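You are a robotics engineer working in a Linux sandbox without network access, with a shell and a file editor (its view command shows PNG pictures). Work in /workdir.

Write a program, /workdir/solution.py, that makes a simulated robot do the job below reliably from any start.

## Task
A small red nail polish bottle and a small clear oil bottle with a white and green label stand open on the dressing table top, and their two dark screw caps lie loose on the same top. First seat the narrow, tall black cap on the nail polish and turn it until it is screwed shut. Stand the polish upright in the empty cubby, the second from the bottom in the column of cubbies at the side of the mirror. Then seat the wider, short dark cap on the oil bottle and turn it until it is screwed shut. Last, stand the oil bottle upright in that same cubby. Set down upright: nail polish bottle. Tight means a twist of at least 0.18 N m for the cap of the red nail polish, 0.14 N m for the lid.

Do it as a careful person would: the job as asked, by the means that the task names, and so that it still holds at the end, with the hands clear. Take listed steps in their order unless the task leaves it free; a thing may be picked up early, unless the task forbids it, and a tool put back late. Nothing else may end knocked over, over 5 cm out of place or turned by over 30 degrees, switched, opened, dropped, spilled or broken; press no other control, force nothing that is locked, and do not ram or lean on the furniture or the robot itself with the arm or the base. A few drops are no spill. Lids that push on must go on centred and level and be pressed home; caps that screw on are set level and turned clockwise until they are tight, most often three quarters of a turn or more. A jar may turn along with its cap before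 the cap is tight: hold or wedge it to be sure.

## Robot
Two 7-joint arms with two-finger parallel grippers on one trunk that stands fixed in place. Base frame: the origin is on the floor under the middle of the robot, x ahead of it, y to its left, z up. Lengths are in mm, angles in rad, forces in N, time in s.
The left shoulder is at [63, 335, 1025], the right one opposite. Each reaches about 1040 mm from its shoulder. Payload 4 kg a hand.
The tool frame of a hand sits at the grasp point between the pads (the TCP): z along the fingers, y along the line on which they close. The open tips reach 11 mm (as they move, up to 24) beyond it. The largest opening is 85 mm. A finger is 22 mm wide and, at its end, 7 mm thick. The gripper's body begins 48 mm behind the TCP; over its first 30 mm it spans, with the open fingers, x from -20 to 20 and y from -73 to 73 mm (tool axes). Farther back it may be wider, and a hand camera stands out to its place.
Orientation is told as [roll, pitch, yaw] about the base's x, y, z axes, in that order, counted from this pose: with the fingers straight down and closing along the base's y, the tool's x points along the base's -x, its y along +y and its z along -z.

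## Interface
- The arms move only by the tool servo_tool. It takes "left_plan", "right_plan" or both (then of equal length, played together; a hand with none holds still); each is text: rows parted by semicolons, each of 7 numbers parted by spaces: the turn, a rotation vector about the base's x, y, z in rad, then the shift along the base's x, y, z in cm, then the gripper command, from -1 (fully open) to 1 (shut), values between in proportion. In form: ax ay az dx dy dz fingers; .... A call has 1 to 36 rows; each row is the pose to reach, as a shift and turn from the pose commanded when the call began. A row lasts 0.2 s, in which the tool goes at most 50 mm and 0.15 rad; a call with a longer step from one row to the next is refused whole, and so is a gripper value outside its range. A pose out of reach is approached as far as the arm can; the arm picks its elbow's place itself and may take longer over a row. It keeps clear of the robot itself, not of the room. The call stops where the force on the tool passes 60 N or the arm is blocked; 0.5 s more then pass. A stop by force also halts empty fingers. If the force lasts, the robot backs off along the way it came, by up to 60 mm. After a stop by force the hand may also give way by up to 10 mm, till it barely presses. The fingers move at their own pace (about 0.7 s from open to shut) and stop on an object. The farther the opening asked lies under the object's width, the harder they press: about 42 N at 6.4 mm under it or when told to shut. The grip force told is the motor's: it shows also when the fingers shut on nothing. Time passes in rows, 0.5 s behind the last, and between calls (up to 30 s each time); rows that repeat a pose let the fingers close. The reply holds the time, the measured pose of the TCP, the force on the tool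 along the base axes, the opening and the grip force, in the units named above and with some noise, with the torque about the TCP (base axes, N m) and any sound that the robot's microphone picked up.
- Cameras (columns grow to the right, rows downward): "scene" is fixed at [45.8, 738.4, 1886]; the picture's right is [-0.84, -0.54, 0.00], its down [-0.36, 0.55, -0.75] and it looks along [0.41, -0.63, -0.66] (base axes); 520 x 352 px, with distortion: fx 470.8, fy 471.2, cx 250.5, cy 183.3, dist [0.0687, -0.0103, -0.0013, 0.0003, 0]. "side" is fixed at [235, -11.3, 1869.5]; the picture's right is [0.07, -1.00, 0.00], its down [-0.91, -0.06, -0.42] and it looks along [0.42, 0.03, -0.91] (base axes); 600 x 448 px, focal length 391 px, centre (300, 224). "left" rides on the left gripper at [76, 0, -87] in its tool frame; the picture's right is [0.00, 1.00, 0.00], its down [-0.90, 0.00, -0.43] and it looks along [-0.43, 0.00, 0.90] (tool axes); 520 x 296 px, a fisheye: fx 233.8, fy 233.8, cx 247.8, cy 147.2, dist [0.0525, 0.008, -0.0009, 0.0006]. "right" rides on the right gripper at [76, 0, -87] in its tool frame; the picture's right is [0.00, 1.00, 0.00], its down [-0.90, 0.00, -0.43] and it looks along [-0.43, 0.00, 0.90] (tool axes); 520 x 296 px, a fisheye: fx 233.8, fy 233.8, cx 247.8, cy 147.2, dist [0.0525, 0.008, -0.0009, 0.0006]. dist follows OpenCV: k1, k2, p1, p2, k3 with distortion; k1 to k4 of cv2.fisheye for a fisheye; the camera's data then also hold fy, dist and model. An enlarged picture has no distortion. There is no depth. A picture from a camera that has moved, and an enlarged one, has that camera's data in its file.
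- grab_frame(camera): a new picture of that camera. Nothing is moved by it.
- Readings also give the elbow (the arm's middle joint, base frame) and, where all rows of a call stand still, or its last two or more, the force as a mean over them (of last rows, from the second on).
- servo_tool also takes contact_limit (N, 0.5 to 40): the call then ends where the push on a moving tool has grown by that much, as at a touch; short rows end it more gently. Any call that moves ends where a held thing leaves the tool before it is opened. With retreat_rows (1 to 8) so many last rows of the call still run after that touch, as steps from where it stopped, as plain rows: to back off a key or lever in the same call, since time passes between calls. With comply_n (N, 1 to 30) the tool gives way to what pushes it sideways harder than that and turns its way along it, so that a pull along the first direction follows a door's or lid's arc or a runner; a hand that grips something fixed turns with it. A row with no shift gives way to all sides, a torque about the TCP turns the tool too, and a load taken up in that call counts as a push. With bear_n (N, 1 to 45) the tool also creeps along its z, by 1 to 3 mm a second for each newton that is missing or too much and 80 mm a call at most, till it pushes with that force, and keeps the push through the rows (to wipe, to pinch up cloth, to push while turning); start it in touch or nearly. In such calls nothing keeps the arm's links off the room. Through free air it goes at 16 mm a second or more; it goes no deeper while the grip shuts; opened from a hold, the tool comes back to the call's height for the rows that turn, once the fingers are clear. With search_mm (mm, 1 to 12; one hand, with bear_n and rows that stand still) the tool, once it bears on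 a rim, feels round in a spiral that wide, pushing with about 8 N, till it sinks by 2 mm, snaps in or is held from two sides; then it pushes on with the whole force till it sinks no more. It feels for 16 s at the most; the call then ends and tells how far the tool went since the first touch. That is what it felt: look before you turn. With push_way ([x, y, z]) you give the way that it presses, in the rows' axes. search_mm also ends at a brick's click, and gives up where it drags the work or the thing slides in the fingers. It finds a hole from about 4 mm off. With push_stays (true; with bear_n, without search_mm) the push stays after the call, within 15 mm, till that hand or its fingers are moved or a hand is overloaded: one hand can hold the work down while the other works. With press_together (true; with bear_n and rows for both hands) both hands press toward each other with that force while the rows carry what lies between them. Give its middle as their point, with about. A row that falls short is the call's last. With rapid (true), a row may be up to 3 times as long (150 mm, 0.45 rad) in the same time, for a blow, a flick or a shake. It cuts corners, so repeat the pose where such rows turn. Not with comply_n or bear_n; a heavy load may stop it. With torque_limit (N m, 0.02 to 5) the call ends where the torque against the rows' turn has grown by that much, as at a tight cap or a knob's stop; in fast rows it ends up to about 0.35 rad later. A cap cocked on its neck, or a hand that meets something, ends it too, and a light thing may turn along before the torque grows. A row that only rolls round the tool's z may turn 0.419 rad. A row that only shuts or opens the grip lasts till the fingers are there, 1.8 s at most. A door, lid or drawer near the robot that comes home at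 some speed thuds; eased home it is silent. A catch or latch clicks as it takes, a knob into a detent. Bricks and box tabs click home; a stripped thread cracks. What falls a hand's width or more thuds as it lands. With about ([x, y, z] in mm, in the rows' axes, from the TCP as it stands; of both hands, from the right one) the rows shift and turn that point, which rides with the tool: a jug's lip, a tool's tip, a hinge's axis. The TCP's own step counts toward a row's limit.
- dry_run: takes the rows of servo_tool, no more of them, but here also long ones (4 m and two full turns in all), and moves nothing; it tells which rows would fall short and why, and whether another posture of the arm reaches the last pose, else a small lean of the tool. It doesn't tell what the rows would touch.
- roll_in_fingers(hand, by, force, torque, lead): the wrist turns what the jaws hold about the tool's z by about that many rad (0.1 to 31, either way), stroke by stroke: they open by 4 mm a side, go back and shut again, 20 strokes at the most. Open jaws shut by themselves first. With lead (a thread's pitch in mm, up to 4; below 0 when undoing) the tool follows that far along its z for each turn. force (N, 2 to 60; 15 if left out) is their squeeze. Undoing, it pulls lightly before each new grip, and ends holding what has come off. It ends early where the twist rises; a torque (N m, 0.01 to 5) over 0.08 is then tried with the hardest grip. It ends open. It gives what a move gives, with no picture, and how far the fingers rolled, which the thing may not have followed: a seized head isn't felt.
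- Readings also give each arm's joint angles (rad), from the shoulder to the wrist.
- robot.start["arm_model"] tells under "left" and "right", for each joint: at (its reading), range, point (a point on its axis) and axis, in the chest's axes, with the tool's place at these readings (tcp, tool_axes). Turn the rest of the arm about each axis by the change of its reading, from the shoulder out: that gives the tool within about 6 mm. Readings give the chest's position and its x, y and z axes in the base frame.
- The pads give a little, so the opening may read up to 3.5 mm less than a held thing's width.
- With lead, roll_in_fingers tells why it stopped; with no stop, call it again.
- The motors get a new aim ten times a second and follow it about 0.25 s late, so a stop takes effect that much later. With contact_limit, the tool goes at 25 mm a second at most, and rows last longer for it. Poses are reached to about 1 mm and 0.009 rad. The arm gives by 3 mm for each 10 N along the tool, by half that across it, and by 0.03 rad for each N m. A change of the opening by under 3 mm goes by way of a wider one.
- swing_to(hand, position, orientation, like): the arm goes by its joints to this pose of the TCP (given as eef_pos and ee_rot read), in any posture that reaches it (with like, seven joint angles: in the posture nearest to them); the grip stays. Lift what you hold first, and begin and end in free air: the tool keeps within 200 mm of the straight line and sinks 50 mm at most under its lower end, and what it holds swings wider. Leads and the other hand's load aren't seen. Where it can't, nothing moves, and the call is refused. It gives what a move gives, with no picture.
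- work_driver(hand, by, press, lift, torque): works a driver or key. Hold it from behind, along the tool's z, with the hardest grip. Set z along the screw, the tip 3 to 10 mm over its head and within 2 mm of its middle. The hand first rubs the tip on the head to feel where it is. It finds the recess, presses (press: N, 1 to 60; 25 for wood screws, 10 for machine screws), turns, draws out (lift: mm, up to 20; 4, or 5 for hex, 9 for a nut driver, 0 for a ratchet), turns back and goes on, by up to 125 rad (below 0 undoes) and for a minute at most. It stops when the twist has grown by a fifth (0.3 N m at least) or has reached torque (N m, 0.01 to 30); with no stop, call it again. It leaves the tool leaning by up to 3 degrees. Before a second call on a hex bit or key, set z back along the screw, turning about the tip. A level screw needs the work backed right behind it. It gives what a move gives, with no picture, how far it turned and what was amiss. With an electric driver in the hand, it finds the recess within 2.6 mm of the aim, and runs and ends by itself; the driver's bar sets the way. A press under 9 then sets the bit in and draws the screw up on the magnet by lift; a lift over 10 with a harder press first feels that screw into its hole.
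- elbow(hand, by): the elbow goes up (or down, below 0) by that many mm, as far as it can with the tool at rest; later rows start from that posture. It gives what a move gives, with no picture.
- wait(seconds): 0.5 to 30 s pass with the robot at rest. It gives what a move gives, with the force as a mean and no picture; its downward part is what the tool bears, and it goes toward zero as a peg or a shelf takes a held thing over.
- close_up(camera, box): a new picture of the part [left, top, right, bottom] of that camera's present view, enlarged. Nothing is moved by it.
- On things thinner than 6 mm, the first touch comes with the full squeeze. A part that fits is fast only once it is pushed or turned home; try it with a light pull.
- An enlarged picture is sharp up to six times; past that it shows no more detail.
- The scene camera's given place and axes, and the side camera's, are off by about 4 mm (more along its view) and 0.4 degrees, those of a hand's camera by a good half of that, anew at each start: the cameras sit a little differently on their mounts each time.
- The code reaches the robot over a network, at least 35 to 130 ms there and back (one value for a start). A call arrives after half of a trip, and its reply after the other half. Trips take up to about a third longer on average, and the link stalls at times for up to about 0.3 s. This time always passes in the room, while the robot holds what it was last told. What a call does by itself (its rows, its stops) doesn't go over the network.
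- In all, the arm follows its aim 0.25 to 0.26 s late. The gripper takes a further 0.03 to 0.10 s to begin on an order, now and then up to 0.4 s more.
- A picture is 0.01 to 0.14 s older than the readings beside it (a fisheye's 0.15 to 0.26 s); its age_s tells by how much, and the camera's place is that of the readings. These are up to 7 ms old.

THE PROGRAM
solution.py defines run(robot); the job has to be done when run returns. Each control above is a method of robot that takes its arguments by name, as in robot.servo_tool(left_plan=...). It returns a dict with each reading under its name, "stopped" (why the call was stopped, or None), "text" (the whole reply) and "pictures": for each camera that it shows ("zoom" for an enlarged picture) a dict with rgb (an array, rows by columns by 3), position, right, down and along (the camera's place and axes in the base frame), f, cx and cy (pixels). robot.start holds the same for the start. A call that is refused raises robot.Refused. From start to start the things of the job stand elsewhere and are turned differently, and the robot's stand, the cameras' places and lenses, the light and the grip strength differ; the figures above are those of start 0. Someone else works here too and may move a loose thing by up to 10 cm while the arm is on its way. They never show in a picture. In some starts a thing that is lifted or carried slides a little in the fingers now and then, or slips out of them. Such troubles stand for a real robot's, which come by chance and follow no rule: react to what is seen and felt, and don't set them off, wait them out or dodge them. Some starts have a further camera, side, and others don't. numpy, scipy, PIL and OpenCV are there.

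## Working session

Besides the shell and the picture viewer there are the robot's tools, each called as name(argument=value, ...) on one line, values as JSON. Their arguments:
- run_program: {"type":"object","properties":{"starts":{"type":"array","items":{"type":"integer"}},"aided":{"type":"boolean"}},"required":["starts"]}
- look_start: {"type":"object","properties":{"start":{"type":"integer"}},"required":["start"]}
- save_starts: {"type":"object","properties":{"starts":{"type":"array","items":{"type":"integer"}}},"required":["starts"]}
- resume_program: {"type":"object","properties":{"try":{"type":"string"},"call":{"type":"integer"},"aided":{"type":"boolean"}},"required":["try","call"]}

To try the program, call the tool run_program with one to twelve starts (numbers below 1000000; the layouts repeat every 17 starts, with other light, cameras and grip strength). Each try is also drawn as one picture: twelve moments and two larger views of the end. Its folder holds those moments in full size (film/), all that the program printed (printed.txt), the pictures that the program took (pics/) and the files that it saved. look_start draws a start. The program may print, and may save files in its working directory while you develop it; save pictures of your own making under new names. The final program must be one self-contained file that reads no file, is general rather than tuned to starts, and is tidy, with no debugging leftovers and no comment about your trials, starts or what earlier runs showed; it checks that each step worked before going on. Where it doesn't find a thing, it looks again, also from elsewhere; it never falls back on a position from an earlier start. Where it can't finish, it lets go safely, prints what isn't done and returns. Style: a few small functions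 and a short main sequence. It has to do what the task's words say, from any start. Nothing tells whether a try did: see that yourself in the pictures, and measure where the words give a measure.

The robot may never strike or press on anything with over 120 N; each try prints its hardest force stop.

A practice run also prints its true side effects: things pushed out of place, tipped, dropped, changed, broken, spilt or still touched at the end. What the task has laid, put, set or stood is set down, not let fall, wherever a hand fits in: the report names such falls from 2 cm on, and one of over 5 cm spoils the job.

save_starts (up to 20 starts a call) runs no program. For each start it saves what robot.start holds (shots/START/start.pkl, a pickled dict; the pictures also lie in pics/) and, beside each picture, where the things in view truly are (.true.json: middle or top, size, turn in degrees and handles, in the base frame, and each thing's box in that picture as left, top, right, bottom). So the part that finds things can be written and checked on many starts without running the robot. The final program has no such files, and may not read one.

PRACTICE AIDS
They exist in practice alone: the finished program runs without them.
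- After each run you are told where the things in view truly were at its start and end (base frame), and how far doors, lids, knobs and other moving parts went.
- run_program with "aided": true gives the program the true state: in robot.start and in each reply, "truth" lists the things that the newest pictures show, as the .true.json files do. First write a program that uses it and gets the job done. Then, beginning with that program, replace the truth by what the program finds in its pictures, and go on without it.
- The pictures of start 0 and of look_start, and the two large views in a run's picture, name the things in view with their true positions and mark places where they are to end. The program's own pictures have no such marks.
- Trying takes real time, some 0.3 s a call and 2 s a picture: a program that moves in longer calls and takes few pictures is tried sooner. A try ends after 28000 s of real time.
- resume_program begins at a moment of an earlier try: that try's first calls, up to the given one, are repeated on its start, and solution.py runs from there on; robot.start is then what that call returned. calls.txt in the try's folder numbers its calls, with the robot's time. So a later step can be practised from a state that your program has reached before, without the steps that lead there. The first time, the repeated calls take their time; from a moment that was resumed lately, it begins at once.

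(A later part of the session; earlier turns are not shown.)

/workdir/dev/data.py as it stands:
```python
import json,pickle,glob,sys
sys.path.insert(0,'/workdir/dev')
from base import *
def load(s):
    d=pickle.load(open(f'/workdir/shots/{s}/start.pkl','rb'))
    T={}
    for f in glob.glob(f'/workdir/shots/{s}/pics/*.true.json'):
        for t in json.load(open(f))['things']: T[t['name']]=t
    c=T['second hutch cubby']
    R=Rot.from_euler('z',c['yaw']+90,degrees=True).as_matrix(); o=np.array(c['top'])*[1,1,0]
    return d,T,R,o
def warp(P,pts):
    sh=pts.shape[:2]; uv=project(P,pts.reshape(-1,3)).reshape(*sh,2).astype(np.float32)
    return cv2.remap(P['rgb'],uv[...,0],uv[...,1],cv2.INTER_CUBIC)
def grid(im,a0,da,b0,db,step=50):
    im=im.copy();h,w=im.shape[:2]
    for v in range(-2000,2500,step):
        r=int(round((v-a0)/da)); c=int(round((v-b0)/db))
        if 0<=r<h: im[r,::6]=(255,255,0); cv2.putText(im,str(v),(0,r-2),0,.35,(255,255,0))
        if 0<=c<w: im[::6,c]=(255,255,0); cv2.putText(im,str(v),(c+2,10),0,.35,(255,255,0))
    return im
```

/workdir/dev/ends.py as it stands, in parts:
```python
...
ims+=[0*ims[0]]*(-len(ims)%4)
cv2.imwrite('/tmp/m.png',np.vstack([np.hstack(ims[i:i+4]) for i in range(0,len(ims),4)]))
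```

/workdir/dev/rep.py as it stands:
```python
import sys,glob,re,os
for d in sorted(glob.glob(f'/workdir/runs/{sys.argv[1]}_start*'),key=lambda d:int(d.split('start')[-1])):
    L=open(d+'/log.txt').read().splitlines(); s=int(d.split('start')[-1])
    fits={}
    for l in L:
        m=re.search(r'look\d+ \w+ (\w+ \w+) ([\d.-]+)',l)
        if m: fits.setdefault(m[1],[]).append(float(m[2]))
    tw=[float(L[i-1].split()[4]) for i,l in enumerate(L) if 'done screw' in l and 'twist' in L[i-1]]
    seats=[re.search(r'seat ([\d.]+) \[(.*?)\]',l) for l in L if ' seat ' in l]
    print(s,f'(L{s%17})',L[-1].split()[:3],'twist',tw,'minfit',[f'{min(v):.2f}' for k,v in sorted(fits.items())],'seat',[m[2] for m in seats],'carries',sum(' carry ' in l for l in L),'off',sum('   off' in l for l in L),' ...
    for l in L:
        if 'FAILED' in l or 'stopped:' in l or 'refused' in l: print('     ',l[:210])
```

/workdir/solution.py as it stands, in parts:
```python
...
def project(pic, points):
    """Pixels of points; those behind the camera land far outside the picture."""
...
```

```bash
cd /workdir && python3 dev/rep.py 030 && head -60 runs/030_start1027/log.txt | cut -c1-200; python3 -c "
import numpy as np
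c,s=np.cos(np.radians(-45)),np.sin(np.radians(-45))
R=np.array([[c,-s],[s,c]])
for p in ([738,-76],[810,-145],[604,116]): print((np.array(p)-[734,-212])@R)
"
```

```text
1025 (L5) ['#263', '522s', 'r756'] twist [0.288, 0.2] minfit ['0.59', '0.51', '0.68', '0.44'] seat ['0.37, 0.19, -4.69', '-0.21, 0.12, -11.2'] carries 3 off 2 strokes 6
      #128 272s r529    refused: swing_to was refused: it found no way there; nothing moved left [-0.2, -0.29, 0.02, 1.94, 0.0, 1.45, 0.02] [-0.18, -0.29, 0.02, 1.94, 0.0, 1.44, -0.01] [-0.08, -0.58, 0.02, 2.43, -0.0
1026 (L6) ['#315', '631s', 'r746'] twist [0.277, 0.217] minfit ['0.64', '0.50', '0.70', '0.61'] seat ['0.03, -1.5, -4.4', '-0.48, 0.02, -11.28'] carries 4 off 13 strokes 6
      #78 215s r382    refused: swing_to was refused: it found no way there; nothing moved left [0.66, 0.71, 0.03, 1.63, -1.18, -1.13, 0.73] [-0.2, -0.29, 0.02, 1.95, 0.0, 1.44, 0.02] [1.1, 0.99, 0.0, 1.76, -1.75, -1
      #196 409s r552    refused: swing_to was refused: it found no way there; nothing moved left [0.53, 0.49, 0.09, 1.57, -1.03, -0.69, 1.07] [-0.2, -0.29, 0.02, 1.94, 0.0, 1.45, 0.01] [0.26, 0.63, 0.06, 1.58, -0.29,
1027 (L7) ['#542', '1904s', 'r3208'] twist [] minfit ['0.05', '0.52', '0.68', '0.73'] seat [] carries 1 off 0 strokes 0
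      #32 101s r284 FAILED the nail polish is not where it was expected ['screw_shut', 'arrange', 'carry', 'grasp', 'look']
      #108 358s r747 FAILED the nail polish was not found ['take_stock', 'take_stock', 'survey']
      #181 614s r1139 FAILED the nail polish was not found ['take_stock', 'take_stock', 'survey']
      #252 872s r1526 FAILED the nail polish was not found ['take_stock', 'take_stock', 'survey']
      #325 1126s r1924 FAILED the nail polish was not found ['take_stock', 'take_stock', 'survey']
      #397 1382s r2335 FAILED the nail polish was not found ['take_stock', 'take_stock', 'survey']
      #467 1638s r2768 FAILED the nail polish was not found ['take_stock', 'take_stock', 'survey']
      #540 1897s r3205 FAILED the nail polish was not found ['take_stock', 'take_stock', 'survey']
1028 (L8) ['#312', '582s', 'r687'] twist [0.262, 0.215] minfit ['0.03', '0.47', '0.73', '0.64'] seat ['0.3, -0.54, -4.41', '0.04, -0.33, -10.9'] carries 4 off 0 strokes 6
      #32 92s r195 FAILED the nail polish is not where it was expected ['screw_shut', 'arrange', 'carry', 'grasp', 'look']
1029 (L9) ['#328', '689s', 'r862'] twist [0.268, 0.198] minfit ['0.07', '0.52', '0.70', '0.68'] seat ['-0.03, 2.0, -5.0', '-0.43, 0.74, -11.13'] carries 4 off 15 strokes 6
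      #55 143s r375 FAILED the nail polish is not where it was expected ['screw_shut', 'grasp', 'look']
1030 (L10) ['#280', '560s', 'r657'] twist [0.255, 0.213] minfit ['0.67', '0.54', '0.70', '0.67'] seat ['-0.66, 0.0, -4.6', '1.08, 1.36, -10.52'] carries 4 off 3 strokes 6
1031 (L11) ['#235', '440s', 'r483'] twist [0.295, 0.212] minfit ['0.69', '0.54', '0.70', '0.69'] seat ['-0.13, 0.54, -4.63', '-0.36, -0.79, -11.1'] carries 2 off 0 strokes 6
1032 (L12) ['#294', '563s', 'r600'] twist [0.283, 0.235] minfit ['0.64', '0.51', '0.70', '0.67'] seat ['0.18, -0.46, -2.61', '0.34, 0.06, -13.88'] carries 4 off 0 strokes 6
      #164 318s r382    refused: swing_to was refused: it found no way there; nothing moved right [-0.17, -0.29, 0.04, 1.94, 0.01, 1.45, 0.0] [-0.2, -0.29, 0.02, 1.94, 0.01, 1.45, 0.01] [0.1, -0.48, 0.02, 2.22, 0.03,
1033 (L13) ['#277', '499s', 'r630'] twist [0.275, 0.225] minfit ['0.62', '0.51', '0.69', '0.68'] seat ['-1.1, -0.05, -4.94', '0.08, 1.05, -10.96'] carries 3 off 0 strokes 6
1034 (L14) ['#223', '417s', 'r452'] twist [0.28, 0.2] minfit ['0.65', '0.53', '0.71', '0.66'] seat ['-0.69, 0.62, -5.59', '0.13, 0.28, -11.6'] carries 2 off 1 strokes 6
1042 (L5) ['#251', '516s', 'r737'] twist [0.262, 0.197] minfit ['0.62', '0.46', '0.70', '0.55'] seat ['-0.72, 1.07, -4.8', '-0.01, 0.06, -10.89'] carries 3 off 5 strokes 6
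1059 (L5) ['#275', '546s', 'r780'] twist [0.283, 0.205] minfit ['0.66', '0.53', '0.66', '0.53'] seat ['-0.39, 0.3, -5.0', '0.06, -0.59, -10.9'] carries 3 off 4 strokes 6
#13 29s r33 likely nail polish [-88.0, 103.0, 750.0] 0.821
#15 34s r38 look0 right nail polish 0.881 [-89.3, 103.6, 750.0] moved [-1.3, 0.6]  REC
#15 34s r40 likely oil bottle [-322.0, 142.0, 750.0] 0.562
#17 39s r52 look1 right oil bottle 0.613 [-323.7, 144.4, 750.0] moved [-1.7, 2.4]  REC
#17 39s r59 likely tall cap [-298.0, 244.0, 750.0] 0.774
#19 45s r69 look2 right tall cap 0.816 [-298.2, 245.0, 750.0] moved [-0.2, 1.0]  REC
#19 45s r75 likely short cap [-289.0, 4.0, 750.0] 0.699
#21 50s r92 look3 right short cap 0.699 [-287.7, 2.7, 750.0] moved [1.3, -1.3]  REC
#21 50s r258 carry nail polish <left [-89. 104.] h15 d25 b-1> <left [-179.  -68.] h30 d25 b-1>
#29 98s r281 look4 left nail polish 0.857 [-91.7, 100.4, 750.0] moved [-2.4, -3.2]  
#32 101s r284 look5 left nail polish 0.046 [-99.7, 103.2, 750.0] moved [-8.0, 2.8]  
#32 101s r284 FAILED the nail polish is not where it was expected ['screw_shut', 'arrange', 'carry', 'grasp', 'look']
#49 127s r315 likely nail polish [-289.0, 4.0, 750.0] 0.280
#51 132s r322 look6 right nail polish 0.324 [-284.3, -1.0, 750.0] moved [4.7, -5.0]  REC
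#51 132s r322 likely nail polish [-328.0, 145.0, 750.0] 0.207
#53 135s r330 look7 right nail polish 0.244 [-328.1, 143.9, 750.0] moved [-0.1, -1.1]  REC
#53 135s r330 likely nail polish [-292.0, 247.0, 750.0] 0.197
#55 139s r338 look8 right nail polish 0.221 [-293.7, 249.9, 750.0] moved [-1.7, 2.9]  REC
#55 139s r341 likely oil bottle [-325.0, 145.0, 750.0] 0.475
#57 144s r350 look9 right oil bottle 0.516 [-324.8, 145.6, 750.0] moved [0.2, 0.6]  REC
#57 144s r354 likely tall cap [-298.0, 244.0, 750.0] 0.738
#59 149s r360 look10 right tall cap 0.837 [-298.6, 246.5, 750.0] moved [-0.6, 2.5]  REC
#59 149s r364 likely short cap [-289.0, 4.0, 750.0] 0.705
#61 154s r373 look11 right short cap 0.743 [-290.3, 3.8, 750.0] moved [-1.3, -0.2]  REC
#66 163s r422 likely nail polish [-289.0, 1.0, 750.0] 0.288
#68 194s r438 look12 left nail polish 0.259 [-289.2, 1.2, 750.0] moved [-0.2, 0.2]  REC
#68 194s r438 likely nail polish [-328.0, 145.0, 750.0] 0.209
#70 198s r444 look13 left nail polish 0.294 [-322.6, 140.3, 750.0] moved [5.4, -4.7]  REC
#70 198s r444 likely nail polish [-157.0, 394.0, 750.0] 0.180
#72 201s r449 look14 left nail polish 0.173 [-150.5, 392.3, 750.0] moved [6.5, -1.7]  REC
#78 216s r518 likely nail polish [-289.0, 1.0, 750.0] 0.282
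#80 248s r534 look15 right nail polish 0.223 [-280.9, -9.7, 750.0] moved [8.1, -10.7] axis [0.89, -0.45, 0.0]  REC
#80 248s r534 likely nail polish [-151.0, 388.0, 750.0] 0.199
#82 251s r538 look16 right nail polish 0.316 [-158.7, 370.2, 750.0] moved [-7.7, -17.8] axis [-0.81, -0.59, 0.0]  REC
#82 251s r538 likely nail polish [-145.0, 547.0, 750.0] 0.191
#84 254s r543 look17 right nail polish 0.438 [-151.2, 549.1, 750.0] moved [-6.2, 2.1] axis [-0.81, -0.59, 0.0]  REC
#90 271s r618 likely nail polish [-289.0, 1.0, 750.0] 0.275
#92 302s r634 look18 left nail polish 0.170 [-306.5, 8.9, 750.0] moved [-17.5, 7.9] axis [-0.95, 0.31, 0.0]  REC
#92 302s r634 likely nail polish [-325.0, 142.0, 750.0] 0.204
#94 305s r638 look19 left nail polish 0.303 [-327.8, 139.9, 750.0] moved [-2.8, -2.1]  REC
#94 305s r638 likely nail polish [-151.0, 385.0, 750.0] 0.185
#96 308s r642 look20 left nail polish 0.223 [-136.2, 381.0, 750.0] moved [14.8, -4.0] axis [0.05, 1.0, 0.0]  REC
#102 320s r724 likely nail polish [-289.0, 1.0, 750.0] 0.268
#104 351s r739 look21 right nail polish 0.259 [-284.0, -7.2, 750.0] moved [5.0, -8.2]  REC
#104 351s r739 likely nail polish [-151.0, 385.0, 750.0] 0.192
#106 354s r743 look22 right nail polish 0.273 [-158.7, 370.2, 750.0] moved [-7.7, -14.8] axis [-0.98, -0.21, 0.0]  REC
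#106 354s r743 likely nail polish [-328.0, 142.0, 750.0] 0.189
#108 358s r747 look23 right nail polish 0.266 [-343.6, 160.3, 750.0] moved [-15.6, 18.3] axis [-0.59, -0.81, 0.0]  REC
#108 358s r747 FAILED the nail polish was not found ['take_stock', 'take_stock', 'survey']
#119 381s r768 likely nail polish [-286.0, 1.0, 750.0] 0.287
#121 385s r773 look24 right nail polish 0.327 [-281.3, -0.3, 750.0] moved [4.7, -1.3]  REC
#121 385s r773 likely nail polish [-322.0, 142.0, 750.0] 0.240
#123 389s r778 look25 right nail polish 0.200 [-319.6, 147.0, 750.0] moved [2.4, 5.0] axis [0.93, 0.36, 0.0]  REC
#123 389s r778 likely nail polish [-295.0, 253.0, 750.0] 0.203
#125 393s r782 look26 right nail polish 0.236 [-291.5, 248.8, 750.0] moved [3.5, -4.2]  REC
#125 393s r784 likely oil bottle [-319.0, 145.0, 750.0] 0.488
#127 398s r789 look27 right oil bottle 0.584 [-322.2, 146.2, 750.0] moved [-3.2, 1.2]  REC
#127 398s r790 likely tall cap [-295.0, 247.0, 750.0] 0.626
#129 403s r796 look28 right tall cap 0.839 [-296.7, 246.5, 750.0] moved [-1.7, -0.5]  REC
#129 403s r798 likely short cap [-286.0, 7.0, 750.0] 0.615
[-93.33809512  98.99494937]
[  6.36396103 101.11626971]
[-323.85490578  140.00714267]
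```

View /workdir/runs/030_start1027/film.png

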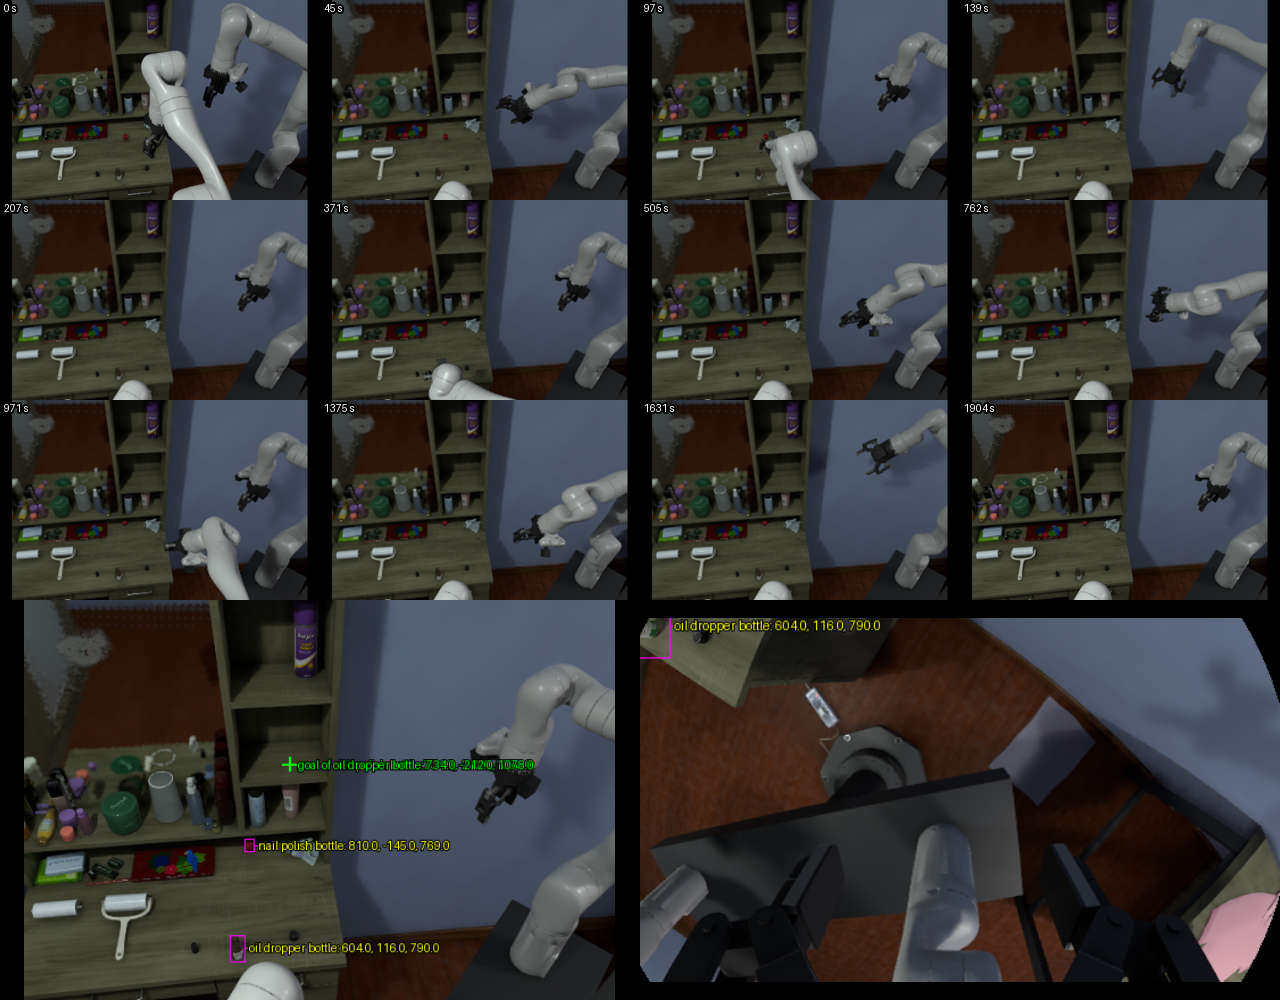

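```bash
cd /workdir && ls runs/030_start1027 | head -30; ls runs/030_start1027/pics | head -40; cat dev/t_mov.py; cat dev/base.py; cat dev/t_ck.py; cat dev/mont.py
```

```text
calls.txt
ck000.pkl
ck035.pkl
ck108.pkl
ck181.pkl
ck252.pkl
ck325.pkl
ck397.pkl
ck467.pkl
film
film.png
full.txt
log.txt
look00.pkl
look01.pkl
look02.pkl
look03.pkl
look04.pkl
look05.pkl
look06.pkl
look07.pkl
look08.pkl
look09.pkl
look10.pkl
look100.pkl
look101.pkl
look102.pkl
look103.pkl
look104.pkl
look105.pkl
000_left.json
000_left.png
000_right.json
000_right.png
000_scene.json
000_scene.png
000_side.json
000_side.png
006_zoom.json
006_zoom.png
007_zoom.json
007_zoom.png
008_zoom.json
008_zoom.png
015_zoom.json
015_zoom.png
016_zoom.json
016_zoom.png
017_zoom.json
017_zoom.png
019_zoom.json
019_zoom.png
022_zoom.json
022_zoom.png
025_zoom.json
025_zoom.png
028_zoom.json
028_zoom.png
039_zoom.json
039_zoom.png
042_zoom.json
042_zoom.png
054_zoom.json
054_zoom.png
055_zoom.json
055_zoom.png
056_zoom.json
056_zoom.png
061_zoom.json
061_zoom.png
import sys; sys.path.insert(0,'/workdir/dev')
from t_plan import *
def case(i):
    R=np.random.default_rng(i); s=R.integers(17); rig,things=setup(s); t=things[R.choice([0,0,0,0,2,1,3])]; f=t.foot
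    while True:
        t.foot=f+turn_z(R.uniform(0,360))[0]*R.uniform(30,100)
        if cdist(t.foot+t.points,loose_points(rig,t.name)).min()>12 and -350<t.foot[0]<-85 and t.foot[1]>-95: break
    return rig,things,f'{i} L{s} {t.name} '+str([t.foot[:2].round().astype(int).tolist() for t in things])
if __name__=='__main__':
  for i in (range(int(sys.argv[1]),int(sys.argv[2])) if sys.argv[1]!='l' else map(int,sys.argv[2:])):
    rig,things,head=case(i); print('case',head,flush=True); whole(rig,things)
import pickle, time, os
import numpy as np, cv2
from scipy.spatial.transform import Rotation as Rot
DOWN = np.diag([-1., 1., -1.])
def unit(v): v=np.asarray(v,float); return v/np.linalg.norm(v)
def aim(head, dip, cam_up=True):
    """tool axes: heading (deg), dip below horizontal (deg)"""
    h,d=np.radians([head,dip])
    z=np.array([np.cos(h)*np.cos(d),np.sin(h)*np.cos(d),-np.sin(d)])
    x=np.array([np.cos(h)*np.sin(d),np.sin(h)*np.sin(d),np.cos(d)])
    if not cam_up: x=-x
    return np.column_stack([x,np.cross(z,x),z])
class Bot:
    def __init__(s, robot):
        s.r=robot; s.last=dict(robot.start); s.grip={'left':-1.,'right':-1.}; s.n=0
    def call(s,name,quiet=False,**k):
        o=getattr(s.r,name)(**k); s.last.update(o)
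        return o
    def pose(s,h):
        return np.array(s.last[h+'_eef_pos']), Rot.from_euler('xyz',s.last[h+'_ee_rot']).as_matrix()@DOWN
    def swing(s,h,p,R,like=None):
        k={} if like is None else dict(like=[float(v) for v in like])
        return s.call('swing_to',hand=h,position=[float(v) for v in p],orientation=[float(v) for v in Rot.from_matrix(R@DOWN).as_euler('xyz')],**k)
    def move(s,h,p=None,R=None,g=None,step=30,turn=.12,hold=0,**k):
        p0,R0=s.pose(h)
        d=np.zeros(3) if p is None else np.asarray(p,float)-p0
        rv=np.zeros(3) if R is None else Rot.from_matrix(R@R0.T).as_rotvec()
        if g is not None: s.grip[h]=g
        n=max(1,int(np.ceil(max(np.linalg.norm(d)/step,np.linalg.norm(rv)/turn))))
        n=min(n,36-hold)
        rows=[np.r_[rv*t,d*t/10,s.grip[h]] for t in list(np.arange(1,n+1)/n)+[1]*hold]
        return s.call('servo_tool',**{h+'_plan':';'.join(' '.join('%.4f'%v for v in r) for r in rows)},**k)
    def pic(s,cam,box=None,name=None):
        o=s.call('grab_frame',camera=cam) if box is None else s.call('close_up',camera=cam,box=[int(v) for v in box])
        P=o['pictures'][cam if box is None else 'zoom']
        if name:
            cv2.imwrite(name+'.png',P['rgb'][...,::-1]); pickle.dump((P,{k:v for k,v in s.last.items() if k!='pictures'}),open(name+'.pkl','wb'))
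        return P
def project(P,X):
    X=np.atleast_2d(X)-P['position']
    c=X@np.column_stack([P['right'],P['down'],P['along']])
    r=np.hypot(c[:,0],c[:,1])+1e-9
    if P.get('model')=='fisheye':
        t=np.arctan2(r,c[:,2]);k=P['dist']
        sc=t*(1+k[0]*t**2+k[1]*t**4+k[2]*t**6+k[3]*t**8)/r
    else:
        sc=1/c[:,2]
        if 'dist' in P:
            q=(r*sc)**2;k=P['dist']; sc=sc*(1+k[0]*q+k[1]*q*q)
    return np.column_stack([P['cx']+P['f']*c[:,0]*sc,P['cy']+P.get('fy',P['f'])*c[:,1]*sc])
from scipy.optimize import least_squares
def chain(start,h,q):
    m=start['arm_model'][h]; R=np.eye(3); t=np.array(start['chest position']); pts=[]; axs=[]
    for a,p,d in zip(np.array(m['axis']),np.array(m['point']),np.asarray(q)-m['at']):
        pts.append(R@p+t); axs.append(R@a)
        Q=cv2.Rodrigues(a*d)[0]; t=t+R@(p-Q@p); R=R@Q
    return np.array(pts),R@np.array(m['tcp'])+t,R@np.array(m['tool_axes']).T
def ik(start,h,p,R,seeds=None,margin=.1):
    m=start['arm_model'][h]; lo,hi=np.array(m['range']).T+np.array([[margin],[-margin]])
    def res(q):
        pts,t,Q=chain(start,h,q)
        return np.r_[t-p,300*cv2.Rodrigues(Q@R.T)[0].ravel(),1.0*q[2]]
    out=[]
    for s in seeds or [[0,.5,0,1.5,a,b,c] for a,b,c in [(0,1,0),(0,-1,0),(1.5,-1,-1.5),(-1.5,-1,1.5),(1.5,1,-1.5),(-1.5,1,1.5),(0,1,2),(0,1,-2)]]:
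        r=least_squares(res,np.clip(s,lo+1e-3,hi-1e-3),bounds=(lo,hi),max_nfev=40)
        out.append((np.linalg.norm(r.fun[:6]),r.x))
    out.sort(key=lambda e:(e[0]>2,abs(e[1][2])+.1*abs(e[1][4])+.1*abs(e[1][6])))
    return out[0]
def ik2(h,p,R,flip):
    s=1 if h=='right' else -1
    S=np.array([60,-330*s,1024.8]); w=p-309.5*R[:,2]-S
    d=np.linalg.norm(w); c=(d*d-420.8**2-314.4**2)/(2*420.8*314.4)
    if abs(c)>1: return None
    q4=np.arccos(c); az=np.arctan2(w[1],w[0])
    q2=np.arctan2(np.hypot(*w[:2]),w[2])-np.arctan2(314.4*np.sin(q4),420.8+314.4*c)
    a,b,g=(Rot.from_euler('ZY',[az,q2+q4]).inv()*Rot.from_matrix(R@np.diag([-1,-1,1]))).as_euler('ZYZ')
    if flip: a,b,g=a-np.copysign(np.pi,a),-b,g-np.copysign(np.pi,g)
    return np.array([s*az,q2,0,q4,-s*a,b,-s*g])

import sys; sys.path.insert(0,'/workdir/dev')
from t_plan import *
import pickle
def from_ck(path):
    c=pickle.load(open(path,'rb')); f=Fake(); f.start=c['start']; b=make_bottles(); rig=Rig(f,b)
    for k,v in c['rig'].items(): setattr(rig,k,v)
    rig.reading.update(c['reading']); T={x.name:x for x in b+[x.cap for x in b]}
    for d in c['things']:
        for k,v in d.items(): setattr(T[d['name']],k,v)
    return rig,T
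def why(g):
    P=g.postures
    if P is None:
        pts=np.array([p for p,a in g.poses]); ax=np.array([a for p,a in g.poses]); Q=g.arm.postures(pts,ax,g.bend)
        return 'unreach' if Q is None else 'ease %.2f '%ease(Q)+str(Q[[0,-1]].round(2).tolist())
    return 'ease %.2f free %s in %s'%(ease(P),np.round(list(gaps(g.arm,P[:1],g.opening,PARKED)),0),np.round(list(gaps(g.arm,P,g.opening,PARKED,g.thing.name)),0))
if __name__=='__main__':
    rig,T=from_ck(sys.argv[1]); t=T[sys.argv[2]]; print(t.foot,t.axis,len(rig.clutter),rig.origin)
    for arm in rig.arms:
      for bend in (-1,1):
        for dip in (35,50,65,80,90.1,100,115,130):
          for h in (-180,0):
            g=Grip(arm,t,h,dip,bend); w=why(g)
            if 'unreach' not in w and (g.postures is not None or len(sys.argv)>3): print(gs(g),w)
import sys
from PIL import Image, ImageDraw
out,cols,scale=sys.argv[1],int(sys.argv[2]),float(sys.argv[3])
fs=sys.argv[4:]
ims=[Image.open(f).convert('RGB') for f in fs]
ims=[i.resize((int(i.width*scale),int(i.height*scale)),Image.LANCZOS) for i in ims]
w=max(i.width for i in ims);h=max(i.height for i in ims)
M=Image.new('RGB',(cols*w,-(-len(ims)//cols)*h))
for k,i in enumerate(ims):
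    ImageDraw.Draw(i).text((2,2),fs[k][-34:],fill=(255,255,0)); M.paste(i,((k%cols)*w,(k//cols)*h))
M.save(out)
```

```bash
cd /workdir && for d in runs/030_start* runs/027_start* runs/024_start*; do s=${d##*start}; echo "L$((s%17)) $s $(grep -m1 'look0 ' $d/log.txt | awk '{print $9,$10}') | $(grep 'nail polish' $d/log.txt | grep REC | sed -n 2p | awk '{print $9,$10}') | $(grep -m1 FAILED $d/log.txt | cut -c1-70)"; done | sort -V
```

```text
L0 1003 [-287.3, 146.0, | [-16.8, -45.9, | 
L0 1020 [-286.5, 147.1, | [-17.2, -43.7, | 
L1 1004 [-175.2, 276.5, | [-126.8, 291.1, | #30 85s r256 FAILED the nail polish is not where it was expected ['scr
L1 1021 [-177.1, 273.9, | [-318.4, 178.8, | #82 190s r306 FAILED the nail polish is not where it was expected ['sc
L2 1005 [-127.6, -1.8, | [-151.5, 59.7, | #32 82s r184 FAILED the nail polish is not where it was expected ['scr
L2 1022 [-128.3, -0.7, | [-134.7, -86.6, | #32 84s r129 FAILED the nail polish is not where it was expected ['scr
L3 1006 [-213.8, 215.7, | [-250.2, 275.7, | #29 76s r152 FAILED the nail polish is not where it was expected ['scr
L3 1023 [-214.6, 214.6, | [-317.0, 175.6, | 
L4 1007 [-131.3, 249.1, | [-318.4, 177.9, | 
L4 1024 [-132.1, 252.0, | [-318.4, 175.8, | 
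L5 1008 [-288.4, 202.5, | [-17.6, 46.3, | 
L5 1025 [-282.1, 203.4, | [-18.4, 44.4, | 
L5 1042 [-288.4, 201.8, | [-16.8, 41.8, | 
L5 1059 [-287.3, 199.2, | [-16.5, 41.8, | 
L6 1009 [-269.0, 73.6, | [-213.4, -32.1, | 
L6 1026 [-270.8, 67.9, | [-213.4, -32.8, | 
L7 1010 [-91.6, 100.9, | [-180.7, -68.2, | 
L7 1027 [-89.3, 103.6, | [-284.3, -1.0, | #32 101s r284 FAILED the nail polish is not where it was expected ['sc
L8 1011 [-240.5, 139.5, | [-253.9, 55.5, | #33 92s r243 FAILED the nail polish is not where it was expected ['scr
L8 1028 [-242.0, 139.6, | [-296.3, 148.2, | #32 92s r195 FAILED the nail polish is not where it was expected ['scr
L9 1012 [-283.6, 151.3, | [-282.7, -62.2, | 
L9 1029 [-281.3, 143.3, | [-280.8, -65.6, | #55 143s r375 FAILED the nail polish is not where it was expected ['sc
L10 1013 [-175.2, 308.7, | [-315.5, 141.1, | 
L10 1030 [-173.3, 316.6, | [-318.8, 144.8, | 
L11 1014 [-320.0, 288.1, | [-331.2, 234.1, | #33 68s r118 FAILED the nail polish is not where it was expected ['scr
L11 1031 [-319.2, 294.1, | [-16.8, -45.6, | 
L12 1015 [-234.8, -30.7, | [-19.8, 45.9, | 
L12 1032 [-233.7, -31.8, | [-20.2, 44.8, | 
L13 1016 [-213.8, 124.2, | [-319.2, 143.3, | 
L13 1033 [-211.9, 125.8, | [-318.5, 110.5, | 
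L14 1017 [-329.7, 323.3, | [-18.7, 47.4, | 
L14 1034 [-332.3, 321.1, | [-18.0, 44.4, | 
L15 1001 [-288.4, 143.7, | [-332.7, 220.9, | #61 138s r177 FAILED the nail polish is not where it was expected ['sc
L15 1018 [-288.4, 149.3, | [-16.5, 45.9, | 
L16 1002 [-333.8, -9.4, | [-16.8, 45.2, | 
L16 1019 [-333.8, -8.2, | [-331.6, -8.6, | #105 185s r300 FAILED the right hand does not hold the nail polish ['s
```

```bash
cd /workdir && cat dev/t_plan.py && ls runs/030_start1027/pics/*.png | sed -n 14,60p | xargs -n1 basename | tr '\n' ' ' && cat > /tmp/v.py <<'EOF'
import sys,glob,json,cv2,numpy as np
sys.path.insert(0,'/workdir')
import os; os.chdir('/tmp')
import solution as S
P=np.array([810,-145,769.]); ims=[]
for f in sorted(glob.glob('/workdir/runs/030_start1027/pics/*_zoom.png'))[10:]:
    j=json.load(open(f[:-4]+'.json')); im=cv2.imread(f)
    if len(ims)==0: print(j)
    pic={k:np.array(v) if isinstance(v,list) else v for k,v in j.items()}
    try: u,v=S.project(pic,P)
    except Exception as e: print(e); break
    if 20<u<im.shape[1]-20 and 20<v<im.shape[0]-20:
        r=pic['position']-P; d=np.linalg.norm(r); s=pic['f']/d*110
        M=np.array([[150/s,0,150-u*150/s],[0,150/s,150-v*150/s]])
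        c=cv2.warpAffine(im,M,(300,300),flags=cv2.INTER_CUBIC); c=(255*(c/255.)**.6).astype(np.uint8)
        cv2.putText(c,'%s d%.0f el%.0f'%(f[-12:-9],d,np.degrees(np.arcsin(r[2]/d))),(2,14),0,.5,(0,255,255)); ims.append(c)
    if len(ims)==12: break
ims+=[0*ims[0]]*(-len(ims)%4)
cv2.imwrite('/tmp/m.png',np.vstack([np.hstack(ims[i:i+4]) for i in range(0,len(ims),4)]))
EOF
python3 /tmp/v.py
```

```text
import sys,time,glob; sys.path.insert(0,'/workdir/dev')
from data import load
exec(''.join(open(f).read() for f in sorted(glob.glob('/workdir/src/*.py'))))
class Fake:
    Refused=RuntimeError
def clutter():
    B=[(-310,-195,410,435,22),(-200,-125,358,490,46),(-175,-125,535,662,46),(-82,-56,200,670,46),(-68,-56,-88,-10,34)]
    return np.array([(x,y,750+z) for a,b,c,d,h in B for x in np.arange(a,b+1,10) for y in np.arange(c,d+1,10) for z in range(10,h+1,12)],float)
def gs(g): return f'{g.arm.name[0]}{g.foot.round().astype(int)[:2]}h{g.heading:.0f}d{g.dip}b{g.bend}'
def setup(s):
    d,T,R,o=load(s); f=Fake(); f.start=d
    p,o_=make_bottles(); things=[p,p.cap,o_,o_.cap]; rig=Rig(f,[p,o_]); rig.axes,rig.origin=R,o; rig.clutter=clutter()
    for t,n in ((things[0],'nail polish bottle'),(things[2],'oil dropper bottle')): t.foot=rig.from_base(T[n]['centre'])*[1,1,0]+UP*TOP
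    things[1].foot=np.array([-299,241,TOP]); things[3].foot=np.array([-289,1,TOP])
    return rig,things
rng=np.random.default_rng(0); OUT=[]
def carry(plan):
    if not plan: raise Failed('no carry')
    a,w,b=plan; thing=a.thing; OUT.append(f'{thing.name[:4]} {gs(a)}>{gs(b)} lift{round(w[0][0][2]-a.point[2])} s{min(a.slack(),b.slack(),carry_way(a,b.point,b.axes)[0]):.1f}'); thing.axis=b.thing.axis; thing.foot=b.foot+rng.normal(size=3)*[2,2,0]
def whole(rig,things):
    ok=True
    for bottle,cap in (things[:2],things[2:]):
      t0=time.time(); OUT.clear()
      try:
        hold,turn,(take,w)=arrange(rig,bottle)
        OUT.append(f'HOLD {gs(hold)} s{hold.slack():.1f} off{turn.heading-hold.heading} s{best(turning_grips(hold))[0]:.1f} take h{take.heading} s{plan_fetch(hold,turn,cap)[0]:.1f} lift{round(w[0][0][2]-take.point[2])}')
        bottle.capped=bottle.tight=True; shelve(rig,bottle)
      except Failed as e: OUT.append(f'FAILED {e}'); ok=False
      print('    ',' | '.join(OUT),'t%.0f'%(time.time()-t0),flush=True)
    return ok
if __name__=='__main__':
  for s in map(int,sys.argv[1:]):
    rig,things=setup(s); print('start',s); whole(rig,things)
028_zoom.png 039_zoom.png 042_zoom.png 054_zoom.png 055_zoom.png 056_zoom.png 061_zoom.png 062_zoom.png 063_zoom.png 066_zoom.png 068_zoom.png 071_zoom.png 073_zoom.png 076_zoom.png 078_zoom.png 082_zoom.png 083_zoom.png 084_zoom.png 087_zoom.png 089_zoom.png 091_zoom.png 096_zoom.png 097_zoom.png 098_zoom.png 101_zoom.png 103_zoom.png 105_zoom.png 110_zoom.png 111_zoom.png 112_zoom.png 115_zoom.png 117_zoom.png 119_zoom.png 124_zoom.png 125_zoom.png 126_zoom.png 129_zoom.png 131_zoom.png 133_zoom.png 138_zoom.png 139_zoom.png 140_zoom.png 143_zoom.png 144_zoom.png 145_zoom.png 147_zoom.png 149_zoom.png {'position': [612.9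, -0.9, 972.5], 'right': [-0.4988, -0.8667, -0.0044], 'down': [-0.6659, 0.3864, -0.6382], 'along': [0.5549, -0.3154, -0.7699], 'f': 1284.1, 'cx': 258.5, 'cy': 192.0, 'age_s': 0.177}
{'position': [644.1, -21.2, 904.4], 'right': [-0.499, -0.8665, 0.0035], 'down': [-0.6706, 0.3835, -0.635], 'along': [0.5489, -0.3193, -0.7725], 'f': 1002.0, 'cx': 265.8, 'cy': 263.2, 'age_s': 0.172}
{'position': [537.2, 324.3, 1106.6], 'right': [-0.662, -0.4389, 0.6076], 'down': [-0.7347, 0.5405, -0.41], 'along': [-0.1484, -0.7177, -0.6803], 'f': 584.6, 'cx': 375.1, 'cy': 405.1, 'age_s': 0.163}
```

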